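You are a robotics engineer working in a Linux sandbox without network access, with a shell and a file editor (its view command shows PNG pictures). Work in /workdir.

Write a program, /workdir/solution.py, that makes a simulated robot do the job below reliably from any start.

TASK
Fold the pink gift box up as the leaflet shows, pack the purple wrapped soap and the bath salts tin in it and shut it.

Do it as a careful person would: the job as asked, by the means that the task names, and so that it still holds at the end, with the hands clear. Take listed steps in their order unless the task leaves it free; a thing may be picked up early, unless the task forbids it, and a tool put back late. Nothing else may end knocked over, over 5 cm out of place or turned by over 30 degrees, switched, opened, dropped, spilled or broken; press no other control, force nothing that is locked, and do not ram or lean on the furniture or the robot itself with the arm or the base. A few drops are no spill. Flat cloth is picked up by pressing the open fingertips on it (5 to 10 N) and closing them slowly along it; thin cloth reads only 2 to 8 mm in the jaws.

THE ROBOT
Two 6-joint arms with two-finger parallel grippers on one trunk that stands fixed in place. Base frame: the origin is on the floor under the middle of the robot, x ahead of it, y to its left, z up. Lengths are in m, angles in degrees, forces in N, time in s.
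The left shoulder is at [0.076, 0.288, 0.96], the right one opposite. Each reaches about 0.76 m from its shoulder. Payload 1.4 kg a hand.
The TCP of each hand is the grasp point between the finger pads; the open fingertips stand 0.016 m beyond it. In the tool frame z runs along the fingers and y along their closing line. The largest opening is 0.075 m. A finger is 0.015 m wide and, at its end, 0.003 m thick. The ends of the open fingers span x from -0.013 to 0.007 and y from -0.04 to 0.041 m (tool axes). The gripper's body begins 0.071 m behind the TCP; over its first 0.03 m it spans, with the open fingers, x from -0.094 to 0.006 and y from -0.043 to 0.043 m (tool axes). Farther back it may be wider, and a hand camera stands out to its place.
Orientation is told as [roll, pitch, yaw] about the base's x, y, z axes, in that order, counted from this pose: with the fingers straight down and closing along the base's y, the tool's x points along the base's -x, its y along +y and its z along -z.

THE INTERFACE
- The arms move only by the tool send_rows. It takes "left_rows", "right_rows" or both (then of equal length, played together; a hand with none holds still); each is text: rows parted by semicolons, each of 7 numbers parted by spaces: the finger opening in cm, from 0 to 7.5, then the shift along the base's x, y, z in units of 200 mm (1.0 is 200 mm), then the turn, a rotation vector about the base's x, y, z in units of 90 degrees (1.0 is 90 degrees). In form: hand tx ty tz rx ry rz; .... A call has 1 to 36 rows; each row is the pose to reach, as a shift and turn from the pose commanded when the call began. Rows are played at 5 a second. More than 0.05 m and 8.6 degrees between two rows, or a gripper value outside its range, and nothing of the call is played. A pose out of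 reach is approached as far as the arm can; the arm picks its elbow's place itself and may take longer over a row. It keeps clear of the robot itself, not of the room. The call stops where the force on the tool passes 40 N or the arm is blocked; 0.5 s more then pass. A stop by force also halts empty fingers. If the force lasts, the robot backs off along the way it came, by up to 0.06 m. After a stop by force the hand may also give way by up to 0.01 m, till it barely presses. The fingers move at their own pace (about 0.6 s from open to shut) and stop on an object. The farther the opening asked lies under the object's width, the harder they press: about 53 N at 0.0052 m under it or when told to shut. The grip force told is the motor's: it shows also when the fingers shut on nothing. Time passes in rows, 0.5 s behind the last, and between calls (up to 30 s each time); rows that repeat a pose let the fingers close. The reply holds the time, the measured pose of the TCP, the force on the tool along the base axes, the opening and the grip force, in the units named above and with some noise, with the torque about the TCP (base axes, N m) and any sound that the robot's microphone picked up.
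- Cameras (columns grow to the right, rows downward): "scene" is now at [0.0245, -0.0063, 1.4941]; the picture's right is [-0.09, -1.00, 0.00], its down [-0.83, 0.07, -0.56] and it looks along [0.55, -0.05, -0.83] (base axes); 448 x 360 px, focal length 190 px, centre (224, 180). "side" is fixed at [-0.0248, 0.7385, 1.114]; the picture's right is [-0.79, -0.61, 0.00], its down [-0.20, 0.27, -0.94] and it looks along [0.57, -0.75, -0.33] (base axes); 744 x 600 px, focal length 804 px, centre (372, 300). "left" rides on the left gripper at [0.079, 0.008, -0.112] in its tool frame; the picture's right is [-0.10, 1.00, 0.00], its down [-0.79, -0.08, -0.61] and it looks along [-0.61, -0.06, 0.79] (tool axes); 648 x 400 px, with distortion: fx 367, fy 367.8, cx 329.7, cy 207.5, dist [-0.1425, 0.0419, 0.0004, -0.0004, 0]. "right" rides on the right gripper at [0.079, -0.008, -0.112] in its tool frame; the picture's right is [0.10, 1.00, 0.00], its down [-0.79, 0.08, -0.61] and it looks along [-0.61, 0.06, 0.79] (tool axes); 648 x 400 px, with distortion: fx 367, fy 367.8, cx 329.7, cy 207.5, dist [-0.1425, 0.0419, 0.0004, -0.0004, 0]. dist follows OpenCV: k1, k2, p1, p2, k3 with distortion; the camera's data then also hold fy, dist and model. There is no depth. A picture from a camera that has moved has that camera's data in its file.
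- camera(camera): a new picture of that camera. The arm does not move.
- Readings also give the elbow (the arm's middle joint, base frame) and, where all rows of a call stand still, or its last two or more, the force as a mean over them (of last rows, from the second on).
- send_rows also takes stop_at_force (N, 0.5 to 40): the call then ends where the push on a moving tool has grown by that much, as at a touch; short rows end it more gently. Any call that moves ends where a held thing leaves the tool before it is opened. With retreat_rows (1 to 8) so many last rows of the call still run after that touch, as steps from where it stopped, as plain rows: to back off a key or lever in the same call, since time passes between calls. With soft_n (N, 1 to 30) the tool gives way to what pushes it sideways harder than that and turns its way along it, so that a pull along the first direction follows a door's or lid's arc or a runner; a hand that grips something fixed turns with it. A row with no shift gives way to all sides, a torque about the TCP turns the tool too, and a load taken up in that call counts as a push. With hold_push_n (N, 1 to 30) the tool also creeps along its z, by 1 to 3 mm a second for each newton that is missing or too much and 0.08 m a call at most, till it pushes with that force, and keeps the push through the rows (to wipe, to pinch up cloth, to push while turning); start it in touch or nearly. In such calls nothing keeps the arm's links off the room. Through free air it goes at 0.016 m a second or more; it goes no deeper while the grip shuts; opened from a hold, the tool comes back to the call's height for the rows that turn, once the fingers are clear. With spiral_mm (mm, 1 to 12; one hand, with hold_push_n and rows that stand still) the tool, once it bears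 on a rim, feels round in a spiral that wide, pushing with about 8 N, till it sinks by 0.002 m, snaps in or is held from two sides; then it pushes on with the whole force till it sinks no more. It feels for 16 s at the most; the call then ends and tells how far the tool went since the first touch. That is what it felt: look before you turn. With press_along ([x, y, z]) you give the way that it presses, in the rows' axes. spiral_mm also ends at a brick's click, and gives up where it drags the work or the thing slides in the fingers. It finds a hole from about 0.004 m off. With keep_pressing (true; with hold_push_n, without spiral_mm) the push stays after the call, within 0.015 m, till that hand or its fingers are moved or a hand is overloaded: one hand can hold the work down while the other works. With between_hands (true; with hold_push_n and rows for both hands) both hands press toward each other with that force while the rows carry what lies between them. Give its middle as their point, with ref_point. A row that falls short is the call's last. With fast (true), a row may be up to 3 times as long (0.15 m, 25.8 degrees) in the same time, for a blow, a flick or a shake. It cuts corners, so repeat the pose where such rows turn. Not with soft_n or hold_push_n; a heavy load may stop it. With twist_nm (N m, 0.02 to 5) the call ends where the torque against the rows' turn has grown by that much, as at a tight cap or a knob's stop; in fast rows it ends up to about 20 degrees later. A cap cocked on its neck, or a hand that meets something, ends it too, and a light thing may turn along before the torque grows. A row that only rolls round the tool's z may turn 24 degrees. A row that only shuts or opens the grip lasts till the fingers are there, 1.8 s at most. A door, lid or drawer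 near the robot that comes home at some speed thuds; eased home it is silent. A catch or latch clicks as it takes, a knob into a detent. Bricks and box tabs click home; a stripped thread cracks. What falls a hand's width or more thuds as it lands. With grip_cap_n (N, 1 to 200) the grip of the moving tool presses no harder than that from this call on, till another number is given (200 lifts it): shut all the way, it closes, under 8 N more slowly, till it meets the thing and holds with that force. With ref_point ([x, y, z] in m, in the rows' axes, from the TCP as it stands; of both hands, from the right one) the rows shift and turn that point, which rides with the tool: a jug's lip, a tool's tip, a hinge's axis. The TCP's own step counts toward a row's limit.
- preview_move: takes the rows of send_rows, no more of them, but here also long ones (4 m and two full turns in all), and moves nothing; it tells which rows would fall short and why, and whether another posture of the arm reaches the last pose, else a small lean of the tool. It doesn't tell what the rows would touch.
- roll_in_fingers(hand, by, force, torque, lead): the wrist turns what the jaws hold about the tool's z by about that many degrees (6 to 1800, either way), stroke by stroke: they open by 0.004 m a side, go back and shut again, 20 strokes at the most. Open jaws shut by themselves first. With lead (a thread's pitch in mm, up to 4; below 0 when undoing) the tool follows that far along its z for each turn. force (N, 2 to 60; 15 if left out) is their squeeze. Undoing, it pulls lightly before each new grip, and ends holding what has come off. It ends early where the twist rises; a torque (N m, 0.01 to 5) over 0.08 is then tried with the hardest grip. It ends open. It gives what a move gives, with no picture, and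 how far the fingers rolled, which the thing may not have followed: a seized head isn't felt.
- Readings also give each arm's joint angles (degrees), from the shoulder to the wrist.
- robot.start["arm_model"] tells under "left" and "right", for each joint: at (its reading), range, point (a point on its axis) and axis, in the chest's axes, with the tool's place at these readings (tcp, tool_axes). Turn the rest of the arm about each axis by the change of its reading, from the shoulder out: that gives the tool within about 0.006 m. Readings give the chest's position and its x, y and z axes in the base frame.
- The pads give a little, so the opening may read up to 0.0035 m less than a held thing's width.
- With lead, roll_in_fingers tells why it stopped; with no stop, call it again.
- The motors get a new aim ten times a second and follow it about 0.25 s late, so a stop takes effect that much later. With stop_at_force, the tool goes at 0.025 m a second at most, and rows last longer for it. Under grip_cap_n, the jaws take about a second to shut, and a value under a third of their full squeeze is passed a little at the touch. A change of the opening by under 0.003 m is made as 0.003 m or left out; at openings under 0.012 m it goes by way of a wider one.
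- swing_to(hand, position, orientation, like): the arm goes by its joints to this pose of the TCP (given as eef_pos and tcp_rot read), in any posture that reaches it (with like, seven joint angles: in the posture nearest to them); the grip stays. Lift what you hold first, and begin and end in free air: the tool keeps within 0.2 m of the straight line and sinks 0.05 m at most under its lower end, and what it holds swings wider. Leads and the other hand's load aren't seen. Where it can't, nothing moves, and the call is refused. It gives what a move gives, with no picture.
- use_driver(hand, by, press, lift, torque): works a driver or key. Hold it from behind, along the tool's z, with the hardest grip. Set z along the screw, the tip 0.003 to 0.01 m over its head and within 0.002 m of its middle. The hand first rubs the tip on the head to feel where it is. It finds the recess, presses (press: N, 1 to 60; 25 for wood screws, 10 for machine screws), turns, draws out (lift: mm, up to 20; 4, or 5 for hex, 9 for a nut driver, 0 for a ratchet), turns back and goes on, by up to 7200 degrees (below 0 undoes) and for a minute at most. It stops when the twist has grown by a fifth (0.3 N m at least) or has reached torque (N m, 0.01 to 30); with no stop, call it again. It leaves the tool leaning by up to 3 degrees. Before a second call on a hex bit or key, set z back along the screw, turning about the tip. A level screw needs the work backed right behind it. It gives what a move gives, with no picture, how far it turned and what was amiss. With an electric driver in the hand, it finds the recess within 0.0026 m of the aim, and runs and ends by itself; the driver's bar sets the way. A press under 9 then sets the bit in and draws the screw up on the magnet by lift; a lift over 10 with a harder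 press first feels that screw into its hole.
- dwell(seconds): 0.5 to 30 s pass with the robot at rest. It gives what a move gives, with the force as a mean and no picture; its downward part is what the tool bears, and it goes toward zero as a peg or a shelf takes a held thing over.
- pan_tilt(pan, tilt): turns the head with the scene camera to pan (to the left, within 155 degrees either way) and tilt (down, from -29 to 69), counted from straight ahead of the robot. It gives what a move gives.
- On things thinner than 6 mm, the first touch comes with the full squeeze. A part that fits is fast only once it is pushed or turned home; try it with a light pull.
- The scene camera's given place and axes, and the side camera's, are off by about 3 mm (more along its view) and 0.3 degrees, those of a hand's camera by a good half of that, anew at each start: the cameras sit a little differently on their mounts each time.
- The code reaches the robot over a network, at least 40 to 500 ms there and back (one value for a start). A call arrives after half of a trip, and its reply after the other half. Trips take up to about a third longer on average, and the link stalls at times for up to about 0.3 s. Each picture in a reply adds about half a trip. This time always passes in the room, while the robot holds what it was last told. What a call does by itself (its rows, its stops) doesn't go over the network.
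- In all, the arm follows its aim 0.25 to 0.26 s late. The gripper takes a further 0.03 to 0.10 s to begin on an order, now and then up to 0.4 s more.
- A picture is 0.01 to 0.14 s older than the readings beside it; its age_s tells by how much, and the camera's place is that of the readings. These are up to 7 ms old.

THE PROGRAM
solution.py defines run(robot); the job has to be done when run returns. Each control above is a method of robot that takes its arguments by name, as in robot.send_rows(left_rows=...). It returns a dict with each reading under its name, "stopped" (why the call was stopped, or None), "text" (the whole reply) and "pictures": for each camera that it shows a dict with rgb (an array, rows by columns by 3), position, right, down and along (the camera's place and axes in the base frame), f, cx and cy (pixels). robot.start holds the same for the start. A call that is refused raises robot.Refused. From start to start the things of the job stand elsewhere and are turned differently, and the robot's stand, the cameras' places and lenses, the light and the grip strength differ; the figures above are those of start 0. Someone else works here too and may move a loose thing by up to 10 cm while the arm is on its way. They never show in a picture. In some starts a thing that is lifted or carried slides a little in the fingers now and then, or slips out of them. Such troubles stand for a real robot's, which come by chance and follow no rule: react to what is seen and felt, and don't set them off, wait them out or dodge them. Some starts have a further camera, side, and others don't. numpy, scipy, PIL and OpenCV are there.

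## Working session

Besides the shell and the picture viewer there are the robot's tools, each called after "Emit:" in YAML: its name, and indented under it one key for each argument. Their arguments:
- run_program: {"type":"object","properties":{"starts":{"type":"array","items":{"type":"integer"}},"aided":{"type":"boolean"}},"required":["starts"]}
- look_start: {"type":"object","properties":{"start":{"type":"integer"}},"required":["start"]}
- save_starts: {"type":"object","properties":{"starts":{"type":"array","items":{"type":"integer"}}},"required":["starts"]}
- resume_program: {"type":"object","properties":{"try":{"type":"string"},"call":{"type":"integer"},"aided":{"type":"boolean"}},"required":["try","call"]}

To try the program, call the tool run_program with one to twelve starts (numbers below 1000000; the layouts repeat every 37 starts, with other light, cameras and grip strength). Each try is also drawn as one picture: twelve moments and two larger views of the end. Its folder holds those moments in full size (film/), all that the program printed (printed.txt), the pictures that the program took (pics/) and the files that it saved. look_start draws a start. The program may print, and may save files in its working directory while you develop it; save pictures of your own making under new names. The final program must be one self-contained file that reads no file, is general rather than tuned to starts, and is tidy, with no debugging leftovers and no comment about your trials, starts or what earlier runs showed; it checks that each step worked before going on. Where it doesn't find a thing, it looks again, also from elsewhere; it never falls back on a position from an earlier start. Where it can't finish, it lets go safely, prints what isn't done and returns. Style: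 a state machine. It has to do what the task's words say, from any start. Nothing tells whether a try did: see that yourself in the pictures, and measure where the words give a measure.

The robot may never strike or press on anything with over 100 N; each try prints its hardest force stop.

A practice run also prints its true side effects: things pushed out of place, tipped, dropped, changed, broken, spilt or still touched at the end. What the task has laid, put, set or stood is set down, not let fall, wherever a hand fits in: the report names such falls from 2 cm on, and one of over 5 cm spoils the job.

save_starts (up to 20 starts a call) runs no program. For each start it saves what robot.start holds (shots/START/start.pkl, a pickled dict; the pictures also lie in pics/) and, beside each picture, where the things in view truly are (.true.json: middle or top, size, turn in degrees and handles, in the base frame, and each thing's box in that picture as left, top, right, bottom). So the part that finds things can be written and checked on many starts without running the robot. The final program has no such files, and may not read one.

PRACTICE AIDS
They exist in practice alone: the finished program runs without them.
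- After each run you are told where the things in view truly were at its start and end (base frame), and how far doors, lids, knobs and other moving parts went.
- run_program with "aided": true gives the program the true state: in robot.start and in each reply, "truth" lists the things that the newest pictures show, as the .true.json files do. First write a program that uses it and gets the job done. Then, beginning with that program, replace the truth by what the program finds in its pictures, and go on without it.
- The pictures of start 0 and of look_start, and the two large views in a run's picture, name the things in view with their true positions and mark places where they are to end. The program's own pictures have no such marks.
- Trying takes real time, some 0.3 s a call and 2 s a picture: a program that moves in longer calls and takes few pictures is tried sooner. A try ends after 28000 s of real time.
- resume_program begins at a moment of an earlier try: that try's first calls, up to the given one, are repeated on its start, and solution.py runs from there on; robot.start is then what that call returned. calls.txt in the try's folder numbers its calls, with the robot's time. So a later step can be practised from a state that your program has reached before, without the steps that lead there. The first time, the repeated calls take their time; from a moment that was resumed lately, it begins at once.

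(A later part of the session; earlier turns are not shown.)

Emit:
run_program:
  starts: [2]
  aided: true

```text
start 2: the program ran to its end; ended at 671 s after 296 calls; force stops 2, the hardest at 40 N; side effects: none; picture: runs/067_start2/film.png
truly, at the start (base frame, m): pink gift box middle [0.426, 0.262, 0.721], turned -176.0 degrees; purple wrapped soap middle [0.491, -0.143, 0.734], turned -78.0 degrees; pink gift box inside top [0.426, 0.261, 0.723], turned -176.0 degrees; bath salts tin middle [0.406, -0.155, 0.734], turned -82.0 degrees; pink gift box right back ear middle [0.326, 0.159, 0.721], turned to 0.0 degrees (shut 90.0, open 0.0); pink gift box right side middle [0.319, 0.256, 0.721], turned to -0.0 degrees (shut 90.0, open 0.0); pink gift box right lid wing middle [0.342, 0.064, 0.721], turned to 0.0 degrees (shut 90.0, open 0.0); pink gift box back wall middle [0.432, 0.165, 0.721], turned to -0.0 degrees (shut 90.0, open 0.0); pink gift box right front ear middle [0.313, 0.353, 0.721], turned to -0.0 degrees (shut 90.0, open 0.0); pink gift box lid middle [0.438, 0.073, 0.721], turned to 0.0 degrees (shut 90.0, open 0.0); pink gift box front wall middle [0.42, 0.359, 0.721], turned to -0.0 degrees (shut 90.0, open 0.0); pink gift box wall top middle [0.418, 0.388, 0.721], turned to -0.0 degrees (shut 90.0, open 0.0); pink gift box lid flap middle [0.444, -0.014, 0.721], turned to 0.0 degrees (shut 90.0, open 0.0); pink gift box left back ear middle [0.539, 0.173, 0.721], turned to 0.0 degrees (shut 90.0, open 0.0); pink gift box inner wall middle [0.416, 0.417, 0.721], turned to -0.0 degrees (shut 90.0, open 0.0); pink gift box left side middle [0.533, 0.269, 0.721], turned to -0.0 degrees (shut 90.0, open 0.0)
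truly, at the end (base frame, m): pink gift box middle [0.374, 0.242, 0.722], turned -174.0 degrees; purple wrapped soap middle [0.491, -0.143, 0.734], turned -78.0 degrees; pink gift box inside top [0.374, 0.24, 0.723], turned -174.0 degrees; bath salts tin middle [0.406, -0.155, 0.734], turned -82.0 degrees; pink gift box right front ear middle [0.276, 0.33, 0.746], turned to -0.0 degrees (shut 90.0, open 0.0); pink gift box inner wall middle [0.358, 0.396, 0.722], turned to -0.0 degrees (shut 90.0, open 0.0); pink gift box wall top middle [0.361, 0.368, 0.722], turned to -0.0 degrees (shut 90.0, open 0.0); pink gift box front wall middle [0.364, 0.339, 0.722], turned to 0.2 degrees (shut 90.0, open 0.0); pink gift box left front ear middle [0.463, 0.349, 0.739], turned to -0.1 degrees (shut 90.0, open 0.0); pink gift box right side middle [0.286, 0.233, 0.746], turned to 73.6 degrees (shut 90.0, open 0.0); pink gift box left side middle [0.473, 0.252, 0.739], turned to 43.8 degrees (shut 90.0, open 0.0); pink gift box right back ear middle [0.296, 0.137, 0.746], turned to 0.1 degrees (shut 90.0, open 0.0); pink gift box back wall middle [0.384, 0.145, 0.722], turned to 0.0 degrees (shut 90.0, open 0.0); pink gift box left back ear middle [0.483, 0.156, 0.739], turned to -0.0 degrees (shut 90.0, open 0.0); black soap tray middle [0.449, -0.149, 0.724], turned -82.0 degrees; pink gift box lid middle [0.393, 0.054, 0.721], turned to -0.0 degrees (shut 90.0, open 0.0)
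truly, parts that move: pink gift box right back ear turns from 90 (shut) to 0 (open) degrees: 0 at the start, 0 to 0.1 on the way, 0.1 at the end; pink gift box right side turns from 90 (shut) to 0 (open) degrees: -0 at the start, -0 to 124.5 on the way, 73.6 at the end; pink gift box right lid wing turns from 90 (shut) to 0 (open) degrees: 0 at the start, 0 to 0.1 on the way, 0.1 at the end; pink gift box back wall turns from 90 (shut) to 0 (open) degrees: -0 at the start, -0 to 0.1 on the way, 0 at the end; pink gift box right front ear turns from 90 (shut) to 0 (open) degrees: -0 at the start, -0 to 0.1 on the way, -0 at the end; pink gift box lid turns from 90 (shut) to 0 (open) degrees: 0 at the start, -0.1 to 0 on the way, -0 at the end; pink gift box front wall turns from 90 (shut) to 0 (open) degrees: -0 at the start, -0 to 0.4 on the way, 0.2 at the end; pink gift box wall top turns from 90 (shut) to 0 (open) degrees: -0 at the start, -0 to -0 on the way, -0 at the end
Setback: stopped in row 14 (left hand): the arm was blocked (hand on something outside)
Setback: stopped in row 14 (left hand): the arm was blocked (hand on something outside)
Setback: stopped in row 14 (left hand): the arm was blocked (hand on something outside)
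Setback: stopped in row 14 (left hand): the arm was blocked (hand on something outside)
Setback: stopped in row 14 (left hand): the arm was blocked (hand on something outside)
Setback: stopped in row 7 (left hand): the force on the tool passed its limit at 40 N (the readings are from after the stop)
Setback: stopped in row 7 (left hand): the force on the tool passed its limit at 40 N (the readings are from after the stop)
Not done: fold the left side and all that follows.
```

```bash
cd /workdir; cut -c1-210 runs/067_start2/out.txt | head -150; cat /tmp/dry/a.txt | cut -c1-200
```

```text
[4 t4 c1] SURVEY 427,263,721 yaw -176.2  | true 426,262,721 yaw -176.0 tilt 0  | edge 260,1 {'leaflet': '754,141,757', 'tray': '452,-148,733'}
[6 t9 c1]   register n 169/228 share 0.74 score 4695 missed ['fw'] -6,-5,-10,1,-4,1
[6 t9 c1]   cal left [ 0.3 -1.1 -0.1 -2.   2.1  0.9] moved -7,-1,-6 [ 0.2 -0.5  0. ] misfit [0.1]
[8 t16 c1]   register n 100/146 share 0.68 score 3470 missed [] -3,0,4,0,0,0
[8 t16 c1]   cal left [ 0.7 -0.7  1.  -3.4  2.1  1.3] moved -8,1,0 [ 0.3 -0.4 -0.1] misfit [0.1 0.1]
[11 t25 c1]   register n 116/152 share 0.76 score 3377 missed [] -2,-2,-2,0,0,-1
[11 t25 c1]   cal left [ 0.7 -0.3  0.6 -3.3  2.5  1. ] moved -9,-2,1 [-0.2 -0.7  0. ] misfit [0.6 0.4 0.7]
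[13 t31 c2]   register n 105/128 share 0.82 score 4602 missed [] 0,0,-3,0,0,0
[13 t31 c2]   cal left [ 0.8  0.3  0.3 -3.3  2.3  1.2] moved -9,0,2 [ 0.  -0.9 -0. ] misfit [0.6 0.3 0.8 0.3]
[15 t39 c2]   register n 120/152 share 0.79 score 2327 missed [] 2,4,0,0,0,0
[15 t39 c2]   cal left [ 1.   0.9 -0.4 -3.   2.2  1.5] moved -10,2,3 [ 0.  -1.2 -0.1] misfit [0.6 0.3 0.8 0.3 0.7]
[17 t44 c2]   register n 94/119 share 0.79 score 5199 missed [] 0,-9,2,1,1,1
[17 t44 c2]   cal left [ 0.6  0.8  0.5 -3.6  2.4  1. ] moved -7,-2,6 [ 0.  -1.3  0. ] misfit [0.6 0.2 1.  0.4 1.1 1.1]
[19 t49 c2]   register n 151/184 share 0.82 score 3887 missed ['fw'] 0,-1,-1,0,0,0
[19 t49 c2]   cal left [ 0.6  1.   0.4 -3.6  2.5  0.9] moved -7,-2,7 [-0.  -1.5  0. ] misfit [0.6 0.3 1.  0.4 1.1 1.1 0.5]
[21 t55 c2]   register n 86/125 share 0.69 score 5737 missed ['fw'] 4,3,1,-1,1,0
[21 t55 c2]   cal left [ 0.5  0.9  0.7 -3.7  2.5  0.8] moved -6,-3,8 [-0.1 -1.4  0.1] misfit [0.5 0.3 1.2 0.4 1.2 1.  0.5 0.8]
[22 t55 c3]   explain 1 n 105/126 share 0.83 score 5760 missed ['fw'] | 427,262,722 yaw -176.5 fw=6
[24 t61 c4]   explain 2 n 227/279 share 0.81 score 10631 missed ['fw'] | 427,263,722 yaw -176.3 
[26 t66 c5]   explain 3 n 318/396 share 0.80 score 15847 missed ['fw'] | 427,263,722 yaw -176.4 
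[28 t70 c7]   explain 4 n 398/515 share 0.77 score 20760 missed ['fw'] | 427,263,722 yaw -176.2 
[28 t70 c7] SEEN  427,263,721 yaw -176.2 
[28 t70 c7] TRUE  426,262,721 yaw -176.0 tilt 0 
[28 t70 c7] == WORK fold the left side left flip=1 tilt=0 y=0 most=35 cost=0.00
[30 t80 c7]   glance n 56/94 share 0.60 score 4851 missed [] view [-0.3 -0.5  0.4 -0.2  0.1  0.1] box 0,0
[31 t82 c7]     do:1575 l miss 0,0,0 w 74.7 push 0,0,0 F 1,0,1 
[32 t84 c7]     do:1578 l miss 3,-2,3 w 74.2 push 0,0,-18 F -4,0,20 
[33 t86 c7]     do:1579 l miss 0,-2,3 w 65.0 push 0,0,-18 F 4,0,15 
[34 t88 c7]     do:1581 l miss 2,-2,4 w 59.0 push 0,0,-18 F 4,0,15 
[35 t92 c7]     do:1585 l miss 1,1,1 w 73.2 push 0,0,0 F -1,1,-1 
[37 t99 c8]   explain 1 n 115/156 share 0.74 score 5379 missed ['fw'] | 424,262,722 yaw -175.9 ls=5
[39 t103 c8]   explain 2 n 252/318 share 0.79 score 10956 missed [] | 425,262,722 yaw -175.7 ls=4
[39 t103 c8] SEEN  425,262,721 yaw -175.7 ls=4
[39 t103 c8] TRUE  424,262,722 yaw -176.0 tilt 0 ls=5
[39 t103 c8] == WORK fold the left side left flip=1 tilt=0 y=0 most=42 cost=0.05
[41 t108 c8]   glance n 58/92 share 0.63 score 4793 missed [] view [ 0.  -0.7  0.4 -0.2  0.1  0.2] box 0,0
[42 t110 c8]     do:1575 l miss -1,-1,0 w 74.5 push 0,0,0 F -1,0,1 
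[43 t110 c8]     settle:784 l miss 3,1,4 w 74.5 push 0,0,0 F 5,1,0 
[44 t111 c8]     settle:784 l miss 2,-1,2 w 74.5 push 0,0,0 F -5,0,-1 
[45 t114 c8]     do:1578 l miss 0,-3,4 w 74.0 push 0,0,-18 F -2,1,20 
[46 t115 c8]     do:1579 l miss -2,-3,3 w 63.5 push 0,0,-18 F 4,1,17 
[47 t119 c8]   stopped: stopped in row 14 (left hand): the arm was blocked (hand on something outside); the comman
[47 t119 c8]     do:1581 l miss 0,0,0 w 52.2 push 0,0,0 F 0,0,1 
[47 t119 c8] PRINT Setback: stopped in row 14 (left hand): the arm was blocked (hand on something outside)
[48 t121 c8]     release:1175 l miss -5,-1,-5 w 67.0 push 0,0,0 F -1,0,2 
[49 t123 c8]     release:1177 l miss 8,-1,5 w 67.3 push 0,0,0 F 0,0,-1 
[52 t130 c8]   explain 1 n 108/144 share 0.75 score 4332 missed [] | 424,264,721 yaw -175.6 ls=9
[52 t130 c8] SEEN  424,264,721 yaw -175.6 ls=9
[52 t130 c8] TRUE  422,262,722 yaw -176.0 tilt 0 ls=9
[52 t130 c9] == WORK fold the left side left flip=1 tilt=0 y=0 most=42 cost=0.05
[54 t137 c9]   glance n 71/92 share 0.77 score 4728 missed [] view [ 0.6 -0.3  0.5 -0.1  0.1  0.1] box 0,0
[55 t139 c9]     do:1575 l miss 1,-1,1 w 74.2 push 0,0,0 F 1,-1,0 
[56 t140 c9]     settle:784 l miss 2,0,0 w 74.2 push 0,0,0 F -3,0,0 
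[57 t141 c9]     settle:784 l miss -2,0,0 w 74.2 push 0,0,0 F 5,1,-2 
[58 t144 c9]     do:1578 l miss 2,-1,3 w 74.0 push 0,0,-18 F -2,2,20 
[59 t145 c9]     do:1579 l miss -1,-1,3 w 62.5 push 0,0,-18 F 3,0,17 
[60 t150 c9]   stopped: stopped in row 14 (left hand): the arm was blocked (hand on something outside); the comman
[60 t150 c9]     do:1581 l miss 0,0,0 w 51.7 push 0,0,0 F 1,0,0 
[60 t150 c9] PRINT Setback: stopped in row 14 (left hand): the arm was blocked (hand on something outside)
[61 t151 c9]     release:1175 l miss -6,-1,-5 w 66.8 push 0,0,0 F 1,0,0 
[62 t153 c9]     release:1177 l miss 7,-1,5 w 66.8 push 0,0,0 F -1,1,-2 
[65 t161 c9]   explain 1 n 131/167 share 0.78 score 3660 missed [] | 418,263,722 yaw -174.9 ls=24
[67 t164 c9]   explain 2 n 222/263 share 0.84 score 8560 missed [] | 417,262,721 yaw -174.9 ls=11
[67 t164 c9] SEEN  417,262,721 yaw -174.9 ls=11
[67 t164 c9] TRUE  417,262,722 yaw -175.0 tilt 0 ls=10
[67 t164 c9] == WORK fold the left side left flip=1 tilt=0 y=0 most=42 cost=0.05
[69 t170 c9]   glance n 70/92 share 0.76 score 4783 missed [] view [-0.4 -1.   0.5 -0.2  0.2  0. ] box 0,1
[70 t172 c9]     do:1575 l miss -1,0,0 w 74.5 push 0,0,0 F 1,0,0 
[71 t173 c9]     settle:784 l miss 2,0,1 w 74.5 push 0,0,0 F -4,-1,1 
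[72 t174 c9]     settle:784 l miss -1,-1,0 w 74.5 push 0,0,0 F -2,0,1 
[73 t176 c9]     do:1578 l miss 1,-3,3 w 74.0 push 0,0,-18 F 0,0,20 
[74 t178 c9]     do:1579 l miss -2,-4,3 w 60.0 push 0,0,-18 F 2,0,16 
[75 t182 c9]   stopped: stopped in row 14 (left hand): the arm was blocked (hand on something outside); the comman
[75 t182 c9]     do:1581 l miss 0,0,0 w 50.3 push 0,0,0 F 0,0,1 
[75 t182 c9] PRINT Setback: stopped in row 14 (left hand): the arm was blocked (hand on something outside)
[76 t184 c9]     release:1175 l miss -6,-1,-5 w 65.0 push 0,0,0 F 0,0,1 
[77 t186 c9]     release:1177 l miss 8,-1,6 w 65.3 push 0,0,0 F 0,1,-2 
[80 t192 c10]   explain 1 n 114/146 share 0.78 score 4890 missed [] | 414,263,721 yaw -174.1 ls=8
[80 t192 c10] SEEN  414,263,721 yaw -174.1 ls=8
[80 t192 c10] TRUE  412,262,722 yaw -174.0 tilt 0 ls=12
[80 t192 c10] == WORK fold the left side left flip=1 tilt=0 y=0 most=42 cost=0.05
[82 t199 c10]   glance n 61/92 share 0.66 score 4692 missed [] view [ 0.9 -0.6  0.6 -0.1 -0.   0.1] box 0,0
[83 t200 c10]     do:1575 l miss -1,-2,1 w 75.0 push 0,0,0 F -1,0,1 
[84 t201 c10]     settle:784 l miss 2,1,2 w 75.0 push 0,0,0 F 4,0,-1 
[85 t202 c10]     settle:784 l miss -1,-1,0 w 75.0 push 0,0,0 F -1,0,-1 
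[86 t204 c10]     do:1578 l miss -1,-2,3 w 74.5 push 0,0,-18 F -6,0,19 
[87 t206 c10]     do:1579 l miss -3,-4,3 w 60.5 push 0,0,-18 F 2,-2,13 
[88 t210 c10]   stopped: stopped in row 14 (left hand): the arm was blocked (hand on something outside); the comman
[88 t210 c10]     do:1581 l miss 0,0,0 w 51.0 push 0,0,0 F 0,0,1 
[88 t210 c10] PRINT Setback: stopped in row 14 (left hand): the arm was blocked (hand on something outside)
[89 t212 c10]     release:1175 l miss -6,-1,-5 w 65.8 push 0,0,0 F 0,-1,0 
[90 t214 c10]     release:1177 l miss 9,-2,4 w 66.0 push 0,0,0 F 0,0,-2 
[93 t219 c10]   explain 1 n 85/119 share 0.71 score 4820 missed [] | 406,265,721 yaw -173.1 ls=15
[93 t219 c10] SEEN  406,265,721 yaw -173.1 ls=15
[93 t219 c10] TRUE  405,261,722 yaw -174.0 tilt 0 ls=13
[93 t219 c10] == WORK fold the left side left flip=-1 tilt=0 y=0 most=42 cost=0.05
[95 t226 c10]   glance n 89/123 share 0.72 score 5035 missed ['rw'] view [-0.2  1.6  0.9  0.1  0.   0.1] box 0,-1
[96 t227 c10]     do:1575 l miss 1,-2,0 w 74.5 push 0,0,0 F 0,0,1 
[97 t228 c10]     settle:784 l miss 2,0,0 w 74.5 push 0,0,0 F -2,1,1 
[98 t229 c10]     settle:784 l miss 4,0,3 w 74.5 push 0,0,0 F -4,0,1 
[99 t232 c10]     do:1578 l miss -2,1,3 w 74.2 push 0,0,-18 F -6,-1,18 
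[100 t234 c10]     do:1579 l miss -2,3,3 w 64.3 push 0,0,-18 F 4,-2,16 
[101 t238 c10]   stopped: stopped in row 14 (left hand): the arm was blocked (hand on something outside); the comman
[101 t238 c10]     do:1581 l miss 0,0,0 w 47.8 push 0,0,0 F 1,-1,-1 
[101 t238 c10] PRINT Setback: stopped in row 14 (left hand): the arm was blocked (hand on something outside)
[102 t239 c10]     release:1175 l miss -2,0,-2 w 62.5 push 0,0,0 F 0,0,0 
[103 t241 c10]     release:1177 l miss 11,0,6 w 62.8 push 0,0,0 F -1,0,-2 
[106 t247 c10]   explain 1 n 117/145 share 0.81 score 3878 missed [] | 398,259,721 yaw -173.3 ls=23
[108 t250 c11]   explain 2 n 210/280 share 0.75 score 8187 missed ['fw'] | 397,260,722 yaw -173.1 ls=19
[110 t256 c13]   explain 3 n 314/408 share 0.77 score 12966 missed ['fw'] | 397,260,722 yaw -173.0 ls=19
[112 t261 c15]   explain 4 n 416/559 share 0.74 score 17408 missed ['fw'] | 397,260,721 yaw -173.1 ls=20
[112 t261 c15] SEEN  397,260,721 yaw -173.1 ls=20
[112 t261 c15] TRUE  396,259,722 yaw -173.0 tilt 0 ls=19
[112 t261 c15] == WORK fold the left side left flip=-1 tilt=0 y=0 most=42 cost=0.05
[114 t270 c15]   glance n 79/110 share 0.72 score 4998 missed ['rw'] view [ 0.1  0.6  0.7 -0.1 -0.1  0.1] box 0,0
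[115 t272 c15]     do:1575 l miss 0,-1,0 w 74.2 push 0,0,0 F 0,0,1 
[116 t273 c15]     settle:784 l miss 2,0,1 w 74.2 push 0,0,0 F -3,0,0 
[117 t274 c15]     settle:784 l miss -3,0,0 w 74.2 push 0,0,0 F -7,1,1 
[118 t276 c15]     do:1578 l miss -1,1,3 w 74.0 push 0,0,-18 F -2,1,19 
[119 t279 c15]     do:1579 l miss -3,1,2 w 61.5 push 0,0,-18 F 2,1,16 
[120 t282 c15]     do:1581 l miss 2,1,5 w 46.5 push 0,0,-18 F 4,1,16 
[121 t287 c15]     do:1585 l miss 2,-1,1 w 74.0 push 0,0,0 F 0,0,-2 
[122 t287 c15]   explain 1 n 128/147 share 0.87 score 4761 missed [] | 384,256,721 yaw -173.6 ls=20
[122 t287 c15] SEEN  384,256,721 yaw -173.6 ls=20
[122 t287 c15] TRUE  382,256,722 yaw -174.0 tilt 0 ls=22
[122 t287 c15] == WORK fold the left side left flip=-1 tilt=0 y=0 most=42 cost=0.05
[124 t290 c15]   glance n 77/109 share 0.71 score 5024 missed ['rw'] view [ 0.4 -0.9 -0.2 -0.3 -0.1  0. ] box 0,0
[125 t292 c15]     do:1575 l miss 0,0,1 w 74.0 push 0,0,0 F 1,-1,1 
[126 t294 c15]     do:1578 l miss 3,0,3 w 73.5 push 0,0,-18 F -3,0,20 
[127 t296 c15]     do:1579 l miss -2,2,3 w 60.7 push 0,0,-18 F 2,1,14 
[128 t300 c15]     do:1581 l miss 2,1,6 w 45.5 push 0,0,-18 F 3,1,15 
[129 t304 c15]     do:1585 l miss 0,0,0 w 74.0 push 0,0,0 F 0,-1,-2 
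[130 t304 c15]   explain 1 n 112/127 share 0.88 score 4600 missed [] | 370,253,722 yaw -172.9 ls=27
[130 t304 c15] SEEN  370,253,721 yaw -172.9 ls=27
[130 t304 c15] TRUE  368,253,722 yaw -173.0 tilt 0 ls=26
[130 t304 c15] == WORK fold the left side left flip=-1 tilt=0 y=0 most=42 cost=0.06
[132 t307 c15]   glance n 80/113 share 0.71 score 4936 missed ['rw'] view [ 0.6 -0.8 -0.1 -0.1 -0.3  0.1] box 0,0
[133 t308 c15]     do:1575 l miss 0,-1,0 w 74.0 push 0,0,0 F 1,0,1 
[134 t309 c15]     settle:784 l miss 2,-1,1 w 74.0 push 0,0,0 F -2,0,1 
[135 t310 c15]     settle:784 l miss -1,0,-1 w 74.0 push 0,0,0 F -4,0,2 
[136 t313 c15]     do:1578 l miss -1,2,4 w 73.5 push 0,0,-18 F -4,0,18 
[137 t315 c15]     do:1579 l miss -2,2,3 w 59.0 push 0,0,-18 F 4,0,15 
[138 t320 c15]   stopped: stopped in row 16 (left hand): the held thing left the tool; the commanded pose is now the
[139 t321 c15]     do:1581 l miss 6,1,7 w 40.5 push 0,0,-18 F -1,1,21 
[140 t325 c16]     do:1585 l miss 10,-2,6 w 74.5 push 0,0,0 F 0,0,-2 
[141 t325 c16]   explain 1 n 21/90 share 0.23 score 4332 missed ['bw', 'rbe', 'rw', 'lw'] | 369,252,721 yaw -172.0 ls=62
[144 t330 c16]   explain 2 n 39/236 share 0.17 score 7959 missed ['fw', 'bw', 'rbe', 'rw', 'lfe', 'lbe', 'lw'] | 369,251,722 yaw -171.9 ls=62
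[146 t334 c18]   explain 3 n 318/426 share 0.75 score 14324 missed ['fw'] | 352,247,722 yaw -172.0 rw=-6 ls=32
[148 t339 c20]   explain 4 n 432/582 share 0.74 score 18806 missed ['fw'] | 352,247,722 yaw -171.9 rw=-6 ls=32
[148 t339 c20] SEEN  352,247,721 yaw -171.9 ls=32
19 edge 0.36 yaw 172 [470 t1487 c26 carries 8 works 32 ['The box is folded, packed and shut.'] 
20 edge 0.41 yaw 143 [457 t1465 c28 carries 8 works 32 ['The box is folded, packed and shut.'] 
21 edge 0.21 yaw 160 [433 t1385 c19 carries 4 works 32 ['The box is folded, packed and shut.'] 
22 edge 0.26 yaw 29 [409 t1301 c25 carries 3 works 31 ['The box is folded, packed and shut.'] 
23 edge 0.26 yaw -9 [436 t1376 c22 carries 6 works 31 ['The box is folded, packed and shut.'] 
24 edge 0.21 yaw 165 [435 t1359 c34 carries 6 works 31 ['The box is folded, packed and shut.'] 
25 edge 0.31 yaw 141 [445 t1429 c27 carries 6 works 31 ['The box is folded, packed and shut.'] 
26 edge 0.31 yaw 148 [448 t1417 c27 carries 6 works 32 ['The box is folded, packed and shut.'] 
27 edge 0.36 yaw 162 [460 t1461 c25 carries 7 works 32 ['The box is folded, packed and shut.'] 
28 edge 0.35 yaw 169 [479 t1530 c34 carries 11 works 31 ['The box is folded, packed and shut.'] 
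29 edge 0.26 yaw -160 [431 t1387 c20 carries 5 works 31 ['The box is folded, packed and shut.'] 
30 edge 0.31 yaw -163 [449 t1433 c25 carries 7 works 31 ['The box is folded, packed and shut.'] 
31 edge 0.21 yaw 6 [429 t1355 c29 carries 5 works 31 ['The box is folded, packed and shut.'] 
32 edge 0.26 yaw 161 [471 t1520 c32 carries 9 works 31 ['The box is folded, packed and shut.'] 
33 edge 0.36 yaw -173 [471 t1495 c31 carries 9 works 31 ['The box is folded, packed and shut.'] 
34 edge 0.31 yaw -174 [452 t1415 c22 carries 6 works 32 ['The box is folded, packed and shut.'] 
35 edge 0.36 yaw 153 [438 t1419 c28 carries 6 works 31 ['The box is folded, packed and shut.'] 
36 edge 0.26 yaw -17 [434 t1401 c26 carries 6 works 31 ['The box is folded, packed and shut.'] 
```

View /workdir/runs/067_start2/film.png

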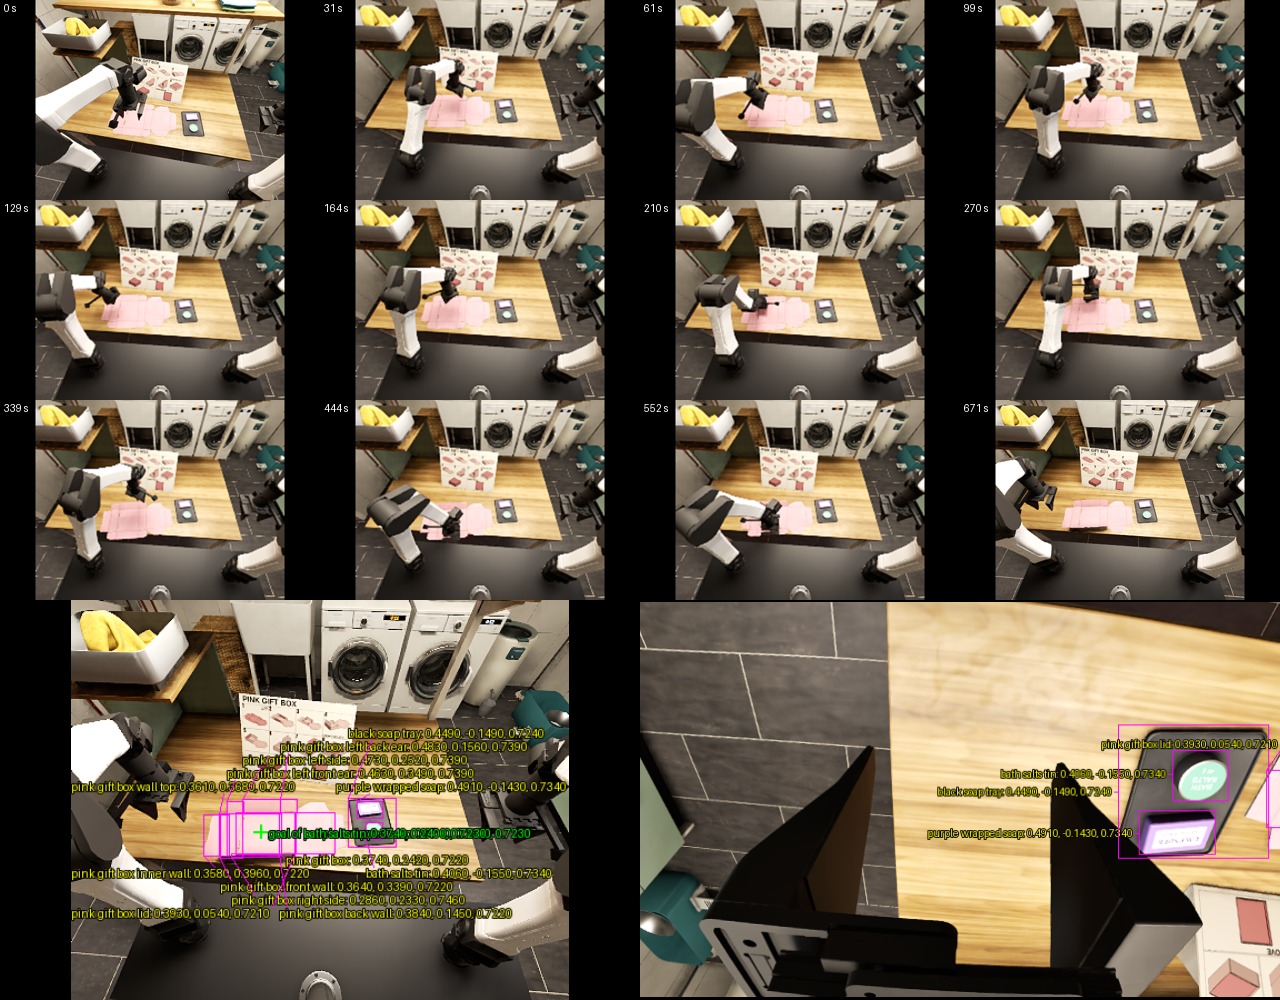

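```bash
cd /workdir; cut -c1-170 runs/067_start2/out.txt | tail -n +151 | grep -v -e explain -e SEEN -e settle -e release | head -130; grep -n "send_rows" runs/067_start2/calls.txt | sed -n 22,24p | cut -c1-1500; ls -la --time-style=full-iso runs/067_start2 | head -20
```

```text
[148 t339 c20] TRUE  351,247,721 yaw -172.0 tilt 0 ls=32
[148 t339 c20] == WORK fold the left side left flip=-1 tilt=0 y=0 most=42 cost=0.06
[150 t349 c21]   glance n 73/114 share 0.64 score 4792 missed ['rw'] view [-0.5 -0.3  0.4 -0.1  0.1  0. ] box 0,0
[151 t351 c21]     do:1575 l miss 2,-1,2 w 74.0 push 0,0,0 F -1,-1,0 
[154 t355 c21]     do:1578 l miss -2,0,3 w 74.0 push 0,0,-18 F -2,-1,19 
[155 t357 c21]     do:1579 l miss -1,2,3 w 60.0 push 0,0,-18 F 3,0,14 
[156 t361 c21]     do:1581 l miss 4,1,6 w 38.7 push 0,0,-18 F 2,1,17 
[157 t365 c21]     do:1585 l miss 1,0,-1 w 74.0 push 0,0,0 F 0,-1,-1 
[158 t365 c21] TRUE  347,245,722 yaw -172.0 tilt 0 ls=45
[158 t365 c21] == WORK fold the right side left flip=1 tilt=0 y=0 most=35 cost=0.03
[160 t370 c21]   glance n 88/122 share 0.72 score 4782 missed ['rw'] view [ 1.7  1.   0.6 -0.1 -0.2  0.2] box -1,-1
[161 t371 c21]     do:1575 l miss 3,-1,1 w 74.0 push 0,0,0 F 1,1,0 
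[164 t376 c21]     do:1578 l miss 5,-1,3 w 74.0 push 0,0,-18 F -1,0,20 
[165 t377 c21]     do:1579 l miss 4,-1,3 w 62.0 push 0,0,-18 F -2,-1,18 
[166 t379 c21]     do:1581 l miss 3,0,4 w 58.7 push 0,0,-18 F -3,0,16 
[167 t384 c21]     do:1585 l miss -1,-2,-1 w 73.0 push 0,0,0 F 0,-2,-2 
[175 t402 c26] TRUE  346,244,722 yaw -172.0 tilt 0 ls=45
[175 t402 c26] == WORK fold the right side left flip=1 tilt=0 y=0 most=35 cost=0.03
[177 t407 c26]   glance n 92/112 share 0.82 score 4705 missed [] view [ 0.2  0.7  1.4 -0.1 -0.1  0.1] box 0,0
[178 t409 c26]     do:1575 l miss 3,-2,2 w 75.0 push 0,0,0 F 0,1,2 
[181 t413 c26]     do:1578 l miss 0,2,2 w 74.7 push 0,0,-18 F -2,1,18 
[182 t414 c26]     do:1579 l miss 1,2,2 w 66.0 push 0,0,-18 F -2,-1,16 
[183 t417 c26]     do:1581 l miss 1,4,3 w 57.8 push 0,0,-18 F -1,-2,18 
[184 t421 c26]     do:1585 l miss 0,-1,0 w 73.0 push 0,0,0 F -1,-1,-3 
[190 t435 c28] TRUE  347,244,722 yaw -172.0 tilt 0 rs=6 ls=45
[190 t435 c28] == WORK fold the right side left flip=1 tilt=0 y=0 most=42 cost=0.08
[192 t441 c28]   glance n 86/115 share 0.75 score 4635 missed [] view [-0.1  1.   1.4 -0.1  0.1  0.2] box 0,-1
[193 t442 c28]     do:1575 l miss 3,-1,0 w 74.0 push 0,0,0 F 0,0,1 
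[196 t447 c28]     do:1578 l miss 2,-1,2 w 74.0 push 0,0,-18 F -2,0,19 
[197 t448 c28]     do:1579 l miss 2,-1,2 w 65.0 push 0,0,-18 F -2,-2,18 
[198 t452 c28]     do:1581 l miss 3,2,4 w 52.7 push 0,0,-18 F -2,-1,17 
[199 t456 c28]     do:1585 l miss 0,0,-1 w 73.7 push 0,0,0 F 0,1,-2 
[202 t461 c28] TRUE  350,244,722 yaw -172.0 tilt 0 rs=10 ls=44
[202 t461 c28] == WORK fold the right side left flip=1 tilt=0 y=0 most=42 cost=0.08
[204 t469 c28]   glance n 105/140 share 0.75 score 4792 missed [] view [-0.4  0.8  0.9 -0.2  0.   0.2] box 0,0
[205 t470 c28]     do:1575 l miss 1,-3,2 w 74.5 push 0,0,0 F 0,0,2 
[208 t475 c28]     do:1578 l miss 2,0,3 w 74.5 push 0,0,-18 F 0,-2,18 
[209 t476 c28]     do:1579 l miss 3,0,3 w 65.8 push 0,0,-18 F -1,-1,16 
[210 t480 c28]     do:1581 l miss 6,3,6 w 45.2 push 0,0,-18 F -2,-1,16 
[211 t484 c28]     do:1585 l miss 1,-1,0 w 73.7 push 0,0,0 F 0,0,-2 
[218 t495 c33] TRUE  356,244,722 yaw -173.0 tilt 0 rs=11 ls=44
[218 t495 c33] == WORK fold the right side left flip=1 tilt=0 y=0 most=42 cost=0.08
[220 t500 c33]   glance n 81/116 share 0.70 score 4708 missed [] view [-0.4  1.4  1.  -0.1 -0.1  0.2] box 0,-1
[221 t502 c33]     do:1575 l miss 2,-2,1 w 74.2 push 0,0,0 F 0,0,2 
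[224 t506 c33]     do:1578 l miss 3,-1,2 w 74.0 push 0,0,-18 F -2,0,20 
[225 t508 c33]     do:1579 l miss 3,-1,3 w 63.3 push 0,0,-18 F -2,0,17 
[226 t510 c33]   stopped: stopped in row 7 (left hand): the force on the tool passed its limit at 40 N (the readings
[226 t510 c33]     do:1581 l miss 0,0,0 w 55.0 push 0,0,0 F 2,-1,0 
[226 t510 c33] PRINT Setback: stopped in row 7 (left hand): the force on the tool passed its limit at 40 N (the readings are from after the stop)
[234 t524 c35] TRUE  358,244,722 yaw -173.0 tilt 0 rs=12 ls=44
[234 t524 c35] == WORK fold the right side left flip=1 tilt=0 y=0 most=42 cost=0.08
[237 t534 c35]   glance n 100/134 share 0.75 score 4795 missed [] view [-0.2  0.1  0.9 -0.2 -0.   0.1] box 0,0
[238 t535 c35]     do:1575 l miss 1,-2,1 w 74.0 push 0,0,0 F 0,0,2 
[241 t540 c35]     do:1578 l miss 1,1,3 w 74.0 push 0,0,-18 F -1,0,18 
[242 t541 c35]     do:1579 l miss 2,0,2 w 64.5 push 0,0,-18 F -3,-2,17 
[243 t545 c35]     do:1581 l miss 6,4,5 w 47.3 push 0,0,-18 F -4,0,16 
[244 t549 c35]     do:1585 l miss 2,-1,-2 w 74.2 push 0,0,0 F -1,0,-2 
[245 t549 c35] TRUE  366,243,722 yaw -173.0 tilt 0 rs=15 ls=44
[245 t549 c36] == WORK fold the right side left flip=1 tilt=0 y=0 most=42 cost=0.09
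[247 t552 c36]   glance n 110/138 share 0.80 score 4677 missed [] view [-0.6  0.1  1.1 -0.2  0.2  0. ] box 0,0
[248 t554 c36]     do:1575 l miss 2,-1,1 w 74.2 push 0,0,0 F 0,1,1 
[250 t557 c36]     do:1578 l miss 2,1,3 w 74.0 push 0,0,-18 F -1,1,20 
[251 t559 c36]     do:1579 l miss 2,0,3 w 64.8 push 0,0,-18 F -2,-1,18 
[252 t560 c36]   stopped: stopped in row 7 (left hand): the force on the tool passed its limit at 40 N (the readings
[252 t560 c36]     do:1581 l miss 0,0,0 w 54.8 push 0,0,0 F 1,0,1 
[252 t560 c36] PRINT Setback: stopped in row 7 (left hand): the force on the tool passed its limit at 40 N (the readings are from after the stop)
[257 t568 c36] TRUE  371,243,722 yaw -173.0 tilt 0 rs=21 ls=44
[257 t568 c36] == WORK fold the right side left flip=-1 tilt=0 y=0 most=42 cost=0.09
[259 t574 c36]   glance n 64/107 share 0.60 score 4937 missed ['fw'] view [-0.6  0.3 -0.6 -0.   0.3  0.1] box 0,0
[260 t576 c36]     do:1575 l miss 3,-1,2 w 74.5 push 0,0,0 F 1,0,1 
[263 t581 c36]     do:1578 l miss 7,-5,4 w 74.2 push 0,0,-18 F -2,0,21 
[264 t582 c36]     do:1579 l miss 7,-5,4 w 63.5 push 0,0,-18 F -3,-1,18 
[265 t586 c36]     do:1581 l miss 14,-4,5 w 43.0 push 0,0,-18 F -6,0,17 
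[266 t590 c36]     do:1585 l miss -1,0,-1 w 74.0 push 0,0,0 F -1,0,-1 
[274 t608 c42] TRUE  378,243,722 yaw -174.0 tilt 0 rs=32 ls=44
[274 t608 c42] == WORK fold the right side left flip=1 tilt=0 y=0 most=35 cost=0.02
[276 t615 c42]   glance n 83/122 share 0.68 score 4681 missed ['rw'] view [ 0.2  0.6  0.4 -0.3  0.1  0.1] box 0,0
[277 t617 c42]     do:1575 l miss 1,-1,1 w 74.0 push 0,0,0 F 0,0,1 
[280 t621 c42]     do:1578 l miss 4,-2,3 w 74.0 push 0,0,-18 F -1,-1,20 
[281 t623 c42]     do:1579 l miss 3,-2,3 w 60.2 push 0,0,-18 F -1,0,15 
[282 t626 c42]     do:1581 l miss 5,0,5 w 37.5 push 0,0,-18 F -3,-1,16 
[283 t631 c42]     do:1585 l miss 1,1,0 w 74.5 push 0,0,0 F 0,0,-2 
[284 t631 c42] TRUE  376,243,722 yaw -174.0 tilt 0 rs=48 ls=44
[284 t631 c42] == WORK fold the right side left flip=1 tilt=0 y=0 most=35 cost=0.03
[286 t633 c42]   glance n 68/116 share 0.59 score 4496 missed ['bw'] view [-0.5  0.3  0.9 -0.2  0.   0.1] box 0,0
[287 t636 c42]     do:1575 l miss 2,-2,1 w 74.5 push 0,0,0 F 0,0,2 
[290 t640 c42]     do:1578 l miss 0,0,3 w 74.2 push 0,0,-18 F 0,0,19 
[291 t641 c42]     do:1579 l miss 2,0,3 w 67.5 push 0,0,-18 F -4,0,18 
[292 t646 c42]     do:1581 l miss 5,3,2 w 25.0 push 0,0,-18 F -2,0,17 
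[294 t666 c42]     do:1585 l miss 1,0,0 w 73.7 push 0,0,0 F 1,-1,-2 
[295 t666 c42] TRUE  374,242,722 yaw -174.0 tilt 0 rs=74 ls=44
[295 t666 c43] == give_up
[296 t671 c43] PRINT Not done: fold the left side and all that follows.
[296 t671 c43] END 374,242,722 yaw -174.0 tilt 0 rs=74 ls=44 {'fold the left side': 10, 'fold the right side': 10} setbacks 7
42:42 109.5 s send_rows
43:43 110.3 s send_rows
44:44 111.2 s send_rows
total 16540
drwxr-xr-x  4 agent agent   12288 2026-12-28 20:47:03.565806879 +0000 .
drwxr-xr-x 70 agent agent    4096 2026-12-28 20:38:03.461784098 +0000 ..
-rw-r--r--  1 agent agent    6121 1970-01-01 00:00:00.000000000 +0000 calls.txt
drwxr-xr-x  2 agent agent    4096 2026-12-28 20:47:03.541806878 +0000 film
-rw-r--r--  1 agent agent 1535910 1970-01-01 00:00:00.000000000 +0000 film.png
-rw-r--r--  1 agent agent   62987 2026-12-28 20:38:06.542333770 +0000 my_0004_scene.jpg
-rw-r--r--  1 agent agent   52281 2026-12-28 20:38:09.958210003 +0000 my_0006_left.jpg
-rw-r--r--  1 agent agent   58514 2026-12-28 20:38:14.151480873 +0000 my_0008_left.jpg
-rw-r--r--  1 agent agent   55082 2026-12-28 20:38:19.330401287 +0000 my_0011_left.jpg
-rw-r--r--  1 agent agent   53428 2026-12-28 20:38:22.582085643 +0000 my_0013_left.jpg
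-rw-r--r--  1 agent agent   56864 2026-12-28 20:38:27.224791693 +0000 my_0015_left.jpg
-rw-r--r--  1 agent agent   52442 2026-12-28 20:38:30.533400640 +0000 my_0017_left.jpg
-rw-r--r--  1 agent agent   58370 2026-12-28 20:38:33.235567413 +0000 my_0019_left.jpg
-rw-r--r--  1 agent agent   48801 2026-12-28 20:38:36.934241078 +0000 my_0021_left.jpg
-rw-r--r--  1 agent agent   48584 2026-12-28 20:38:37.805896722 +0000 my_0022_left.jpg
-rw-r--r--  1 agent agent   50769 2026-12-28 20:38:41.408026578 +0000 my_0024_left.jpg
-rw-r--r--  1 agent agent   45927 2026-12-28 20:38:45.206673445 +0000 my_0026_left.jpg
-rw-r--r--  1 agent agent   50152 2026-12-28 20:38:49.081236666 +0000 my_0028_left.jpg
-rw-r--r--  1 agent agent   48717 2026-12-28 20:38:56.337014866 +0000 my_0030_left.jpg
```

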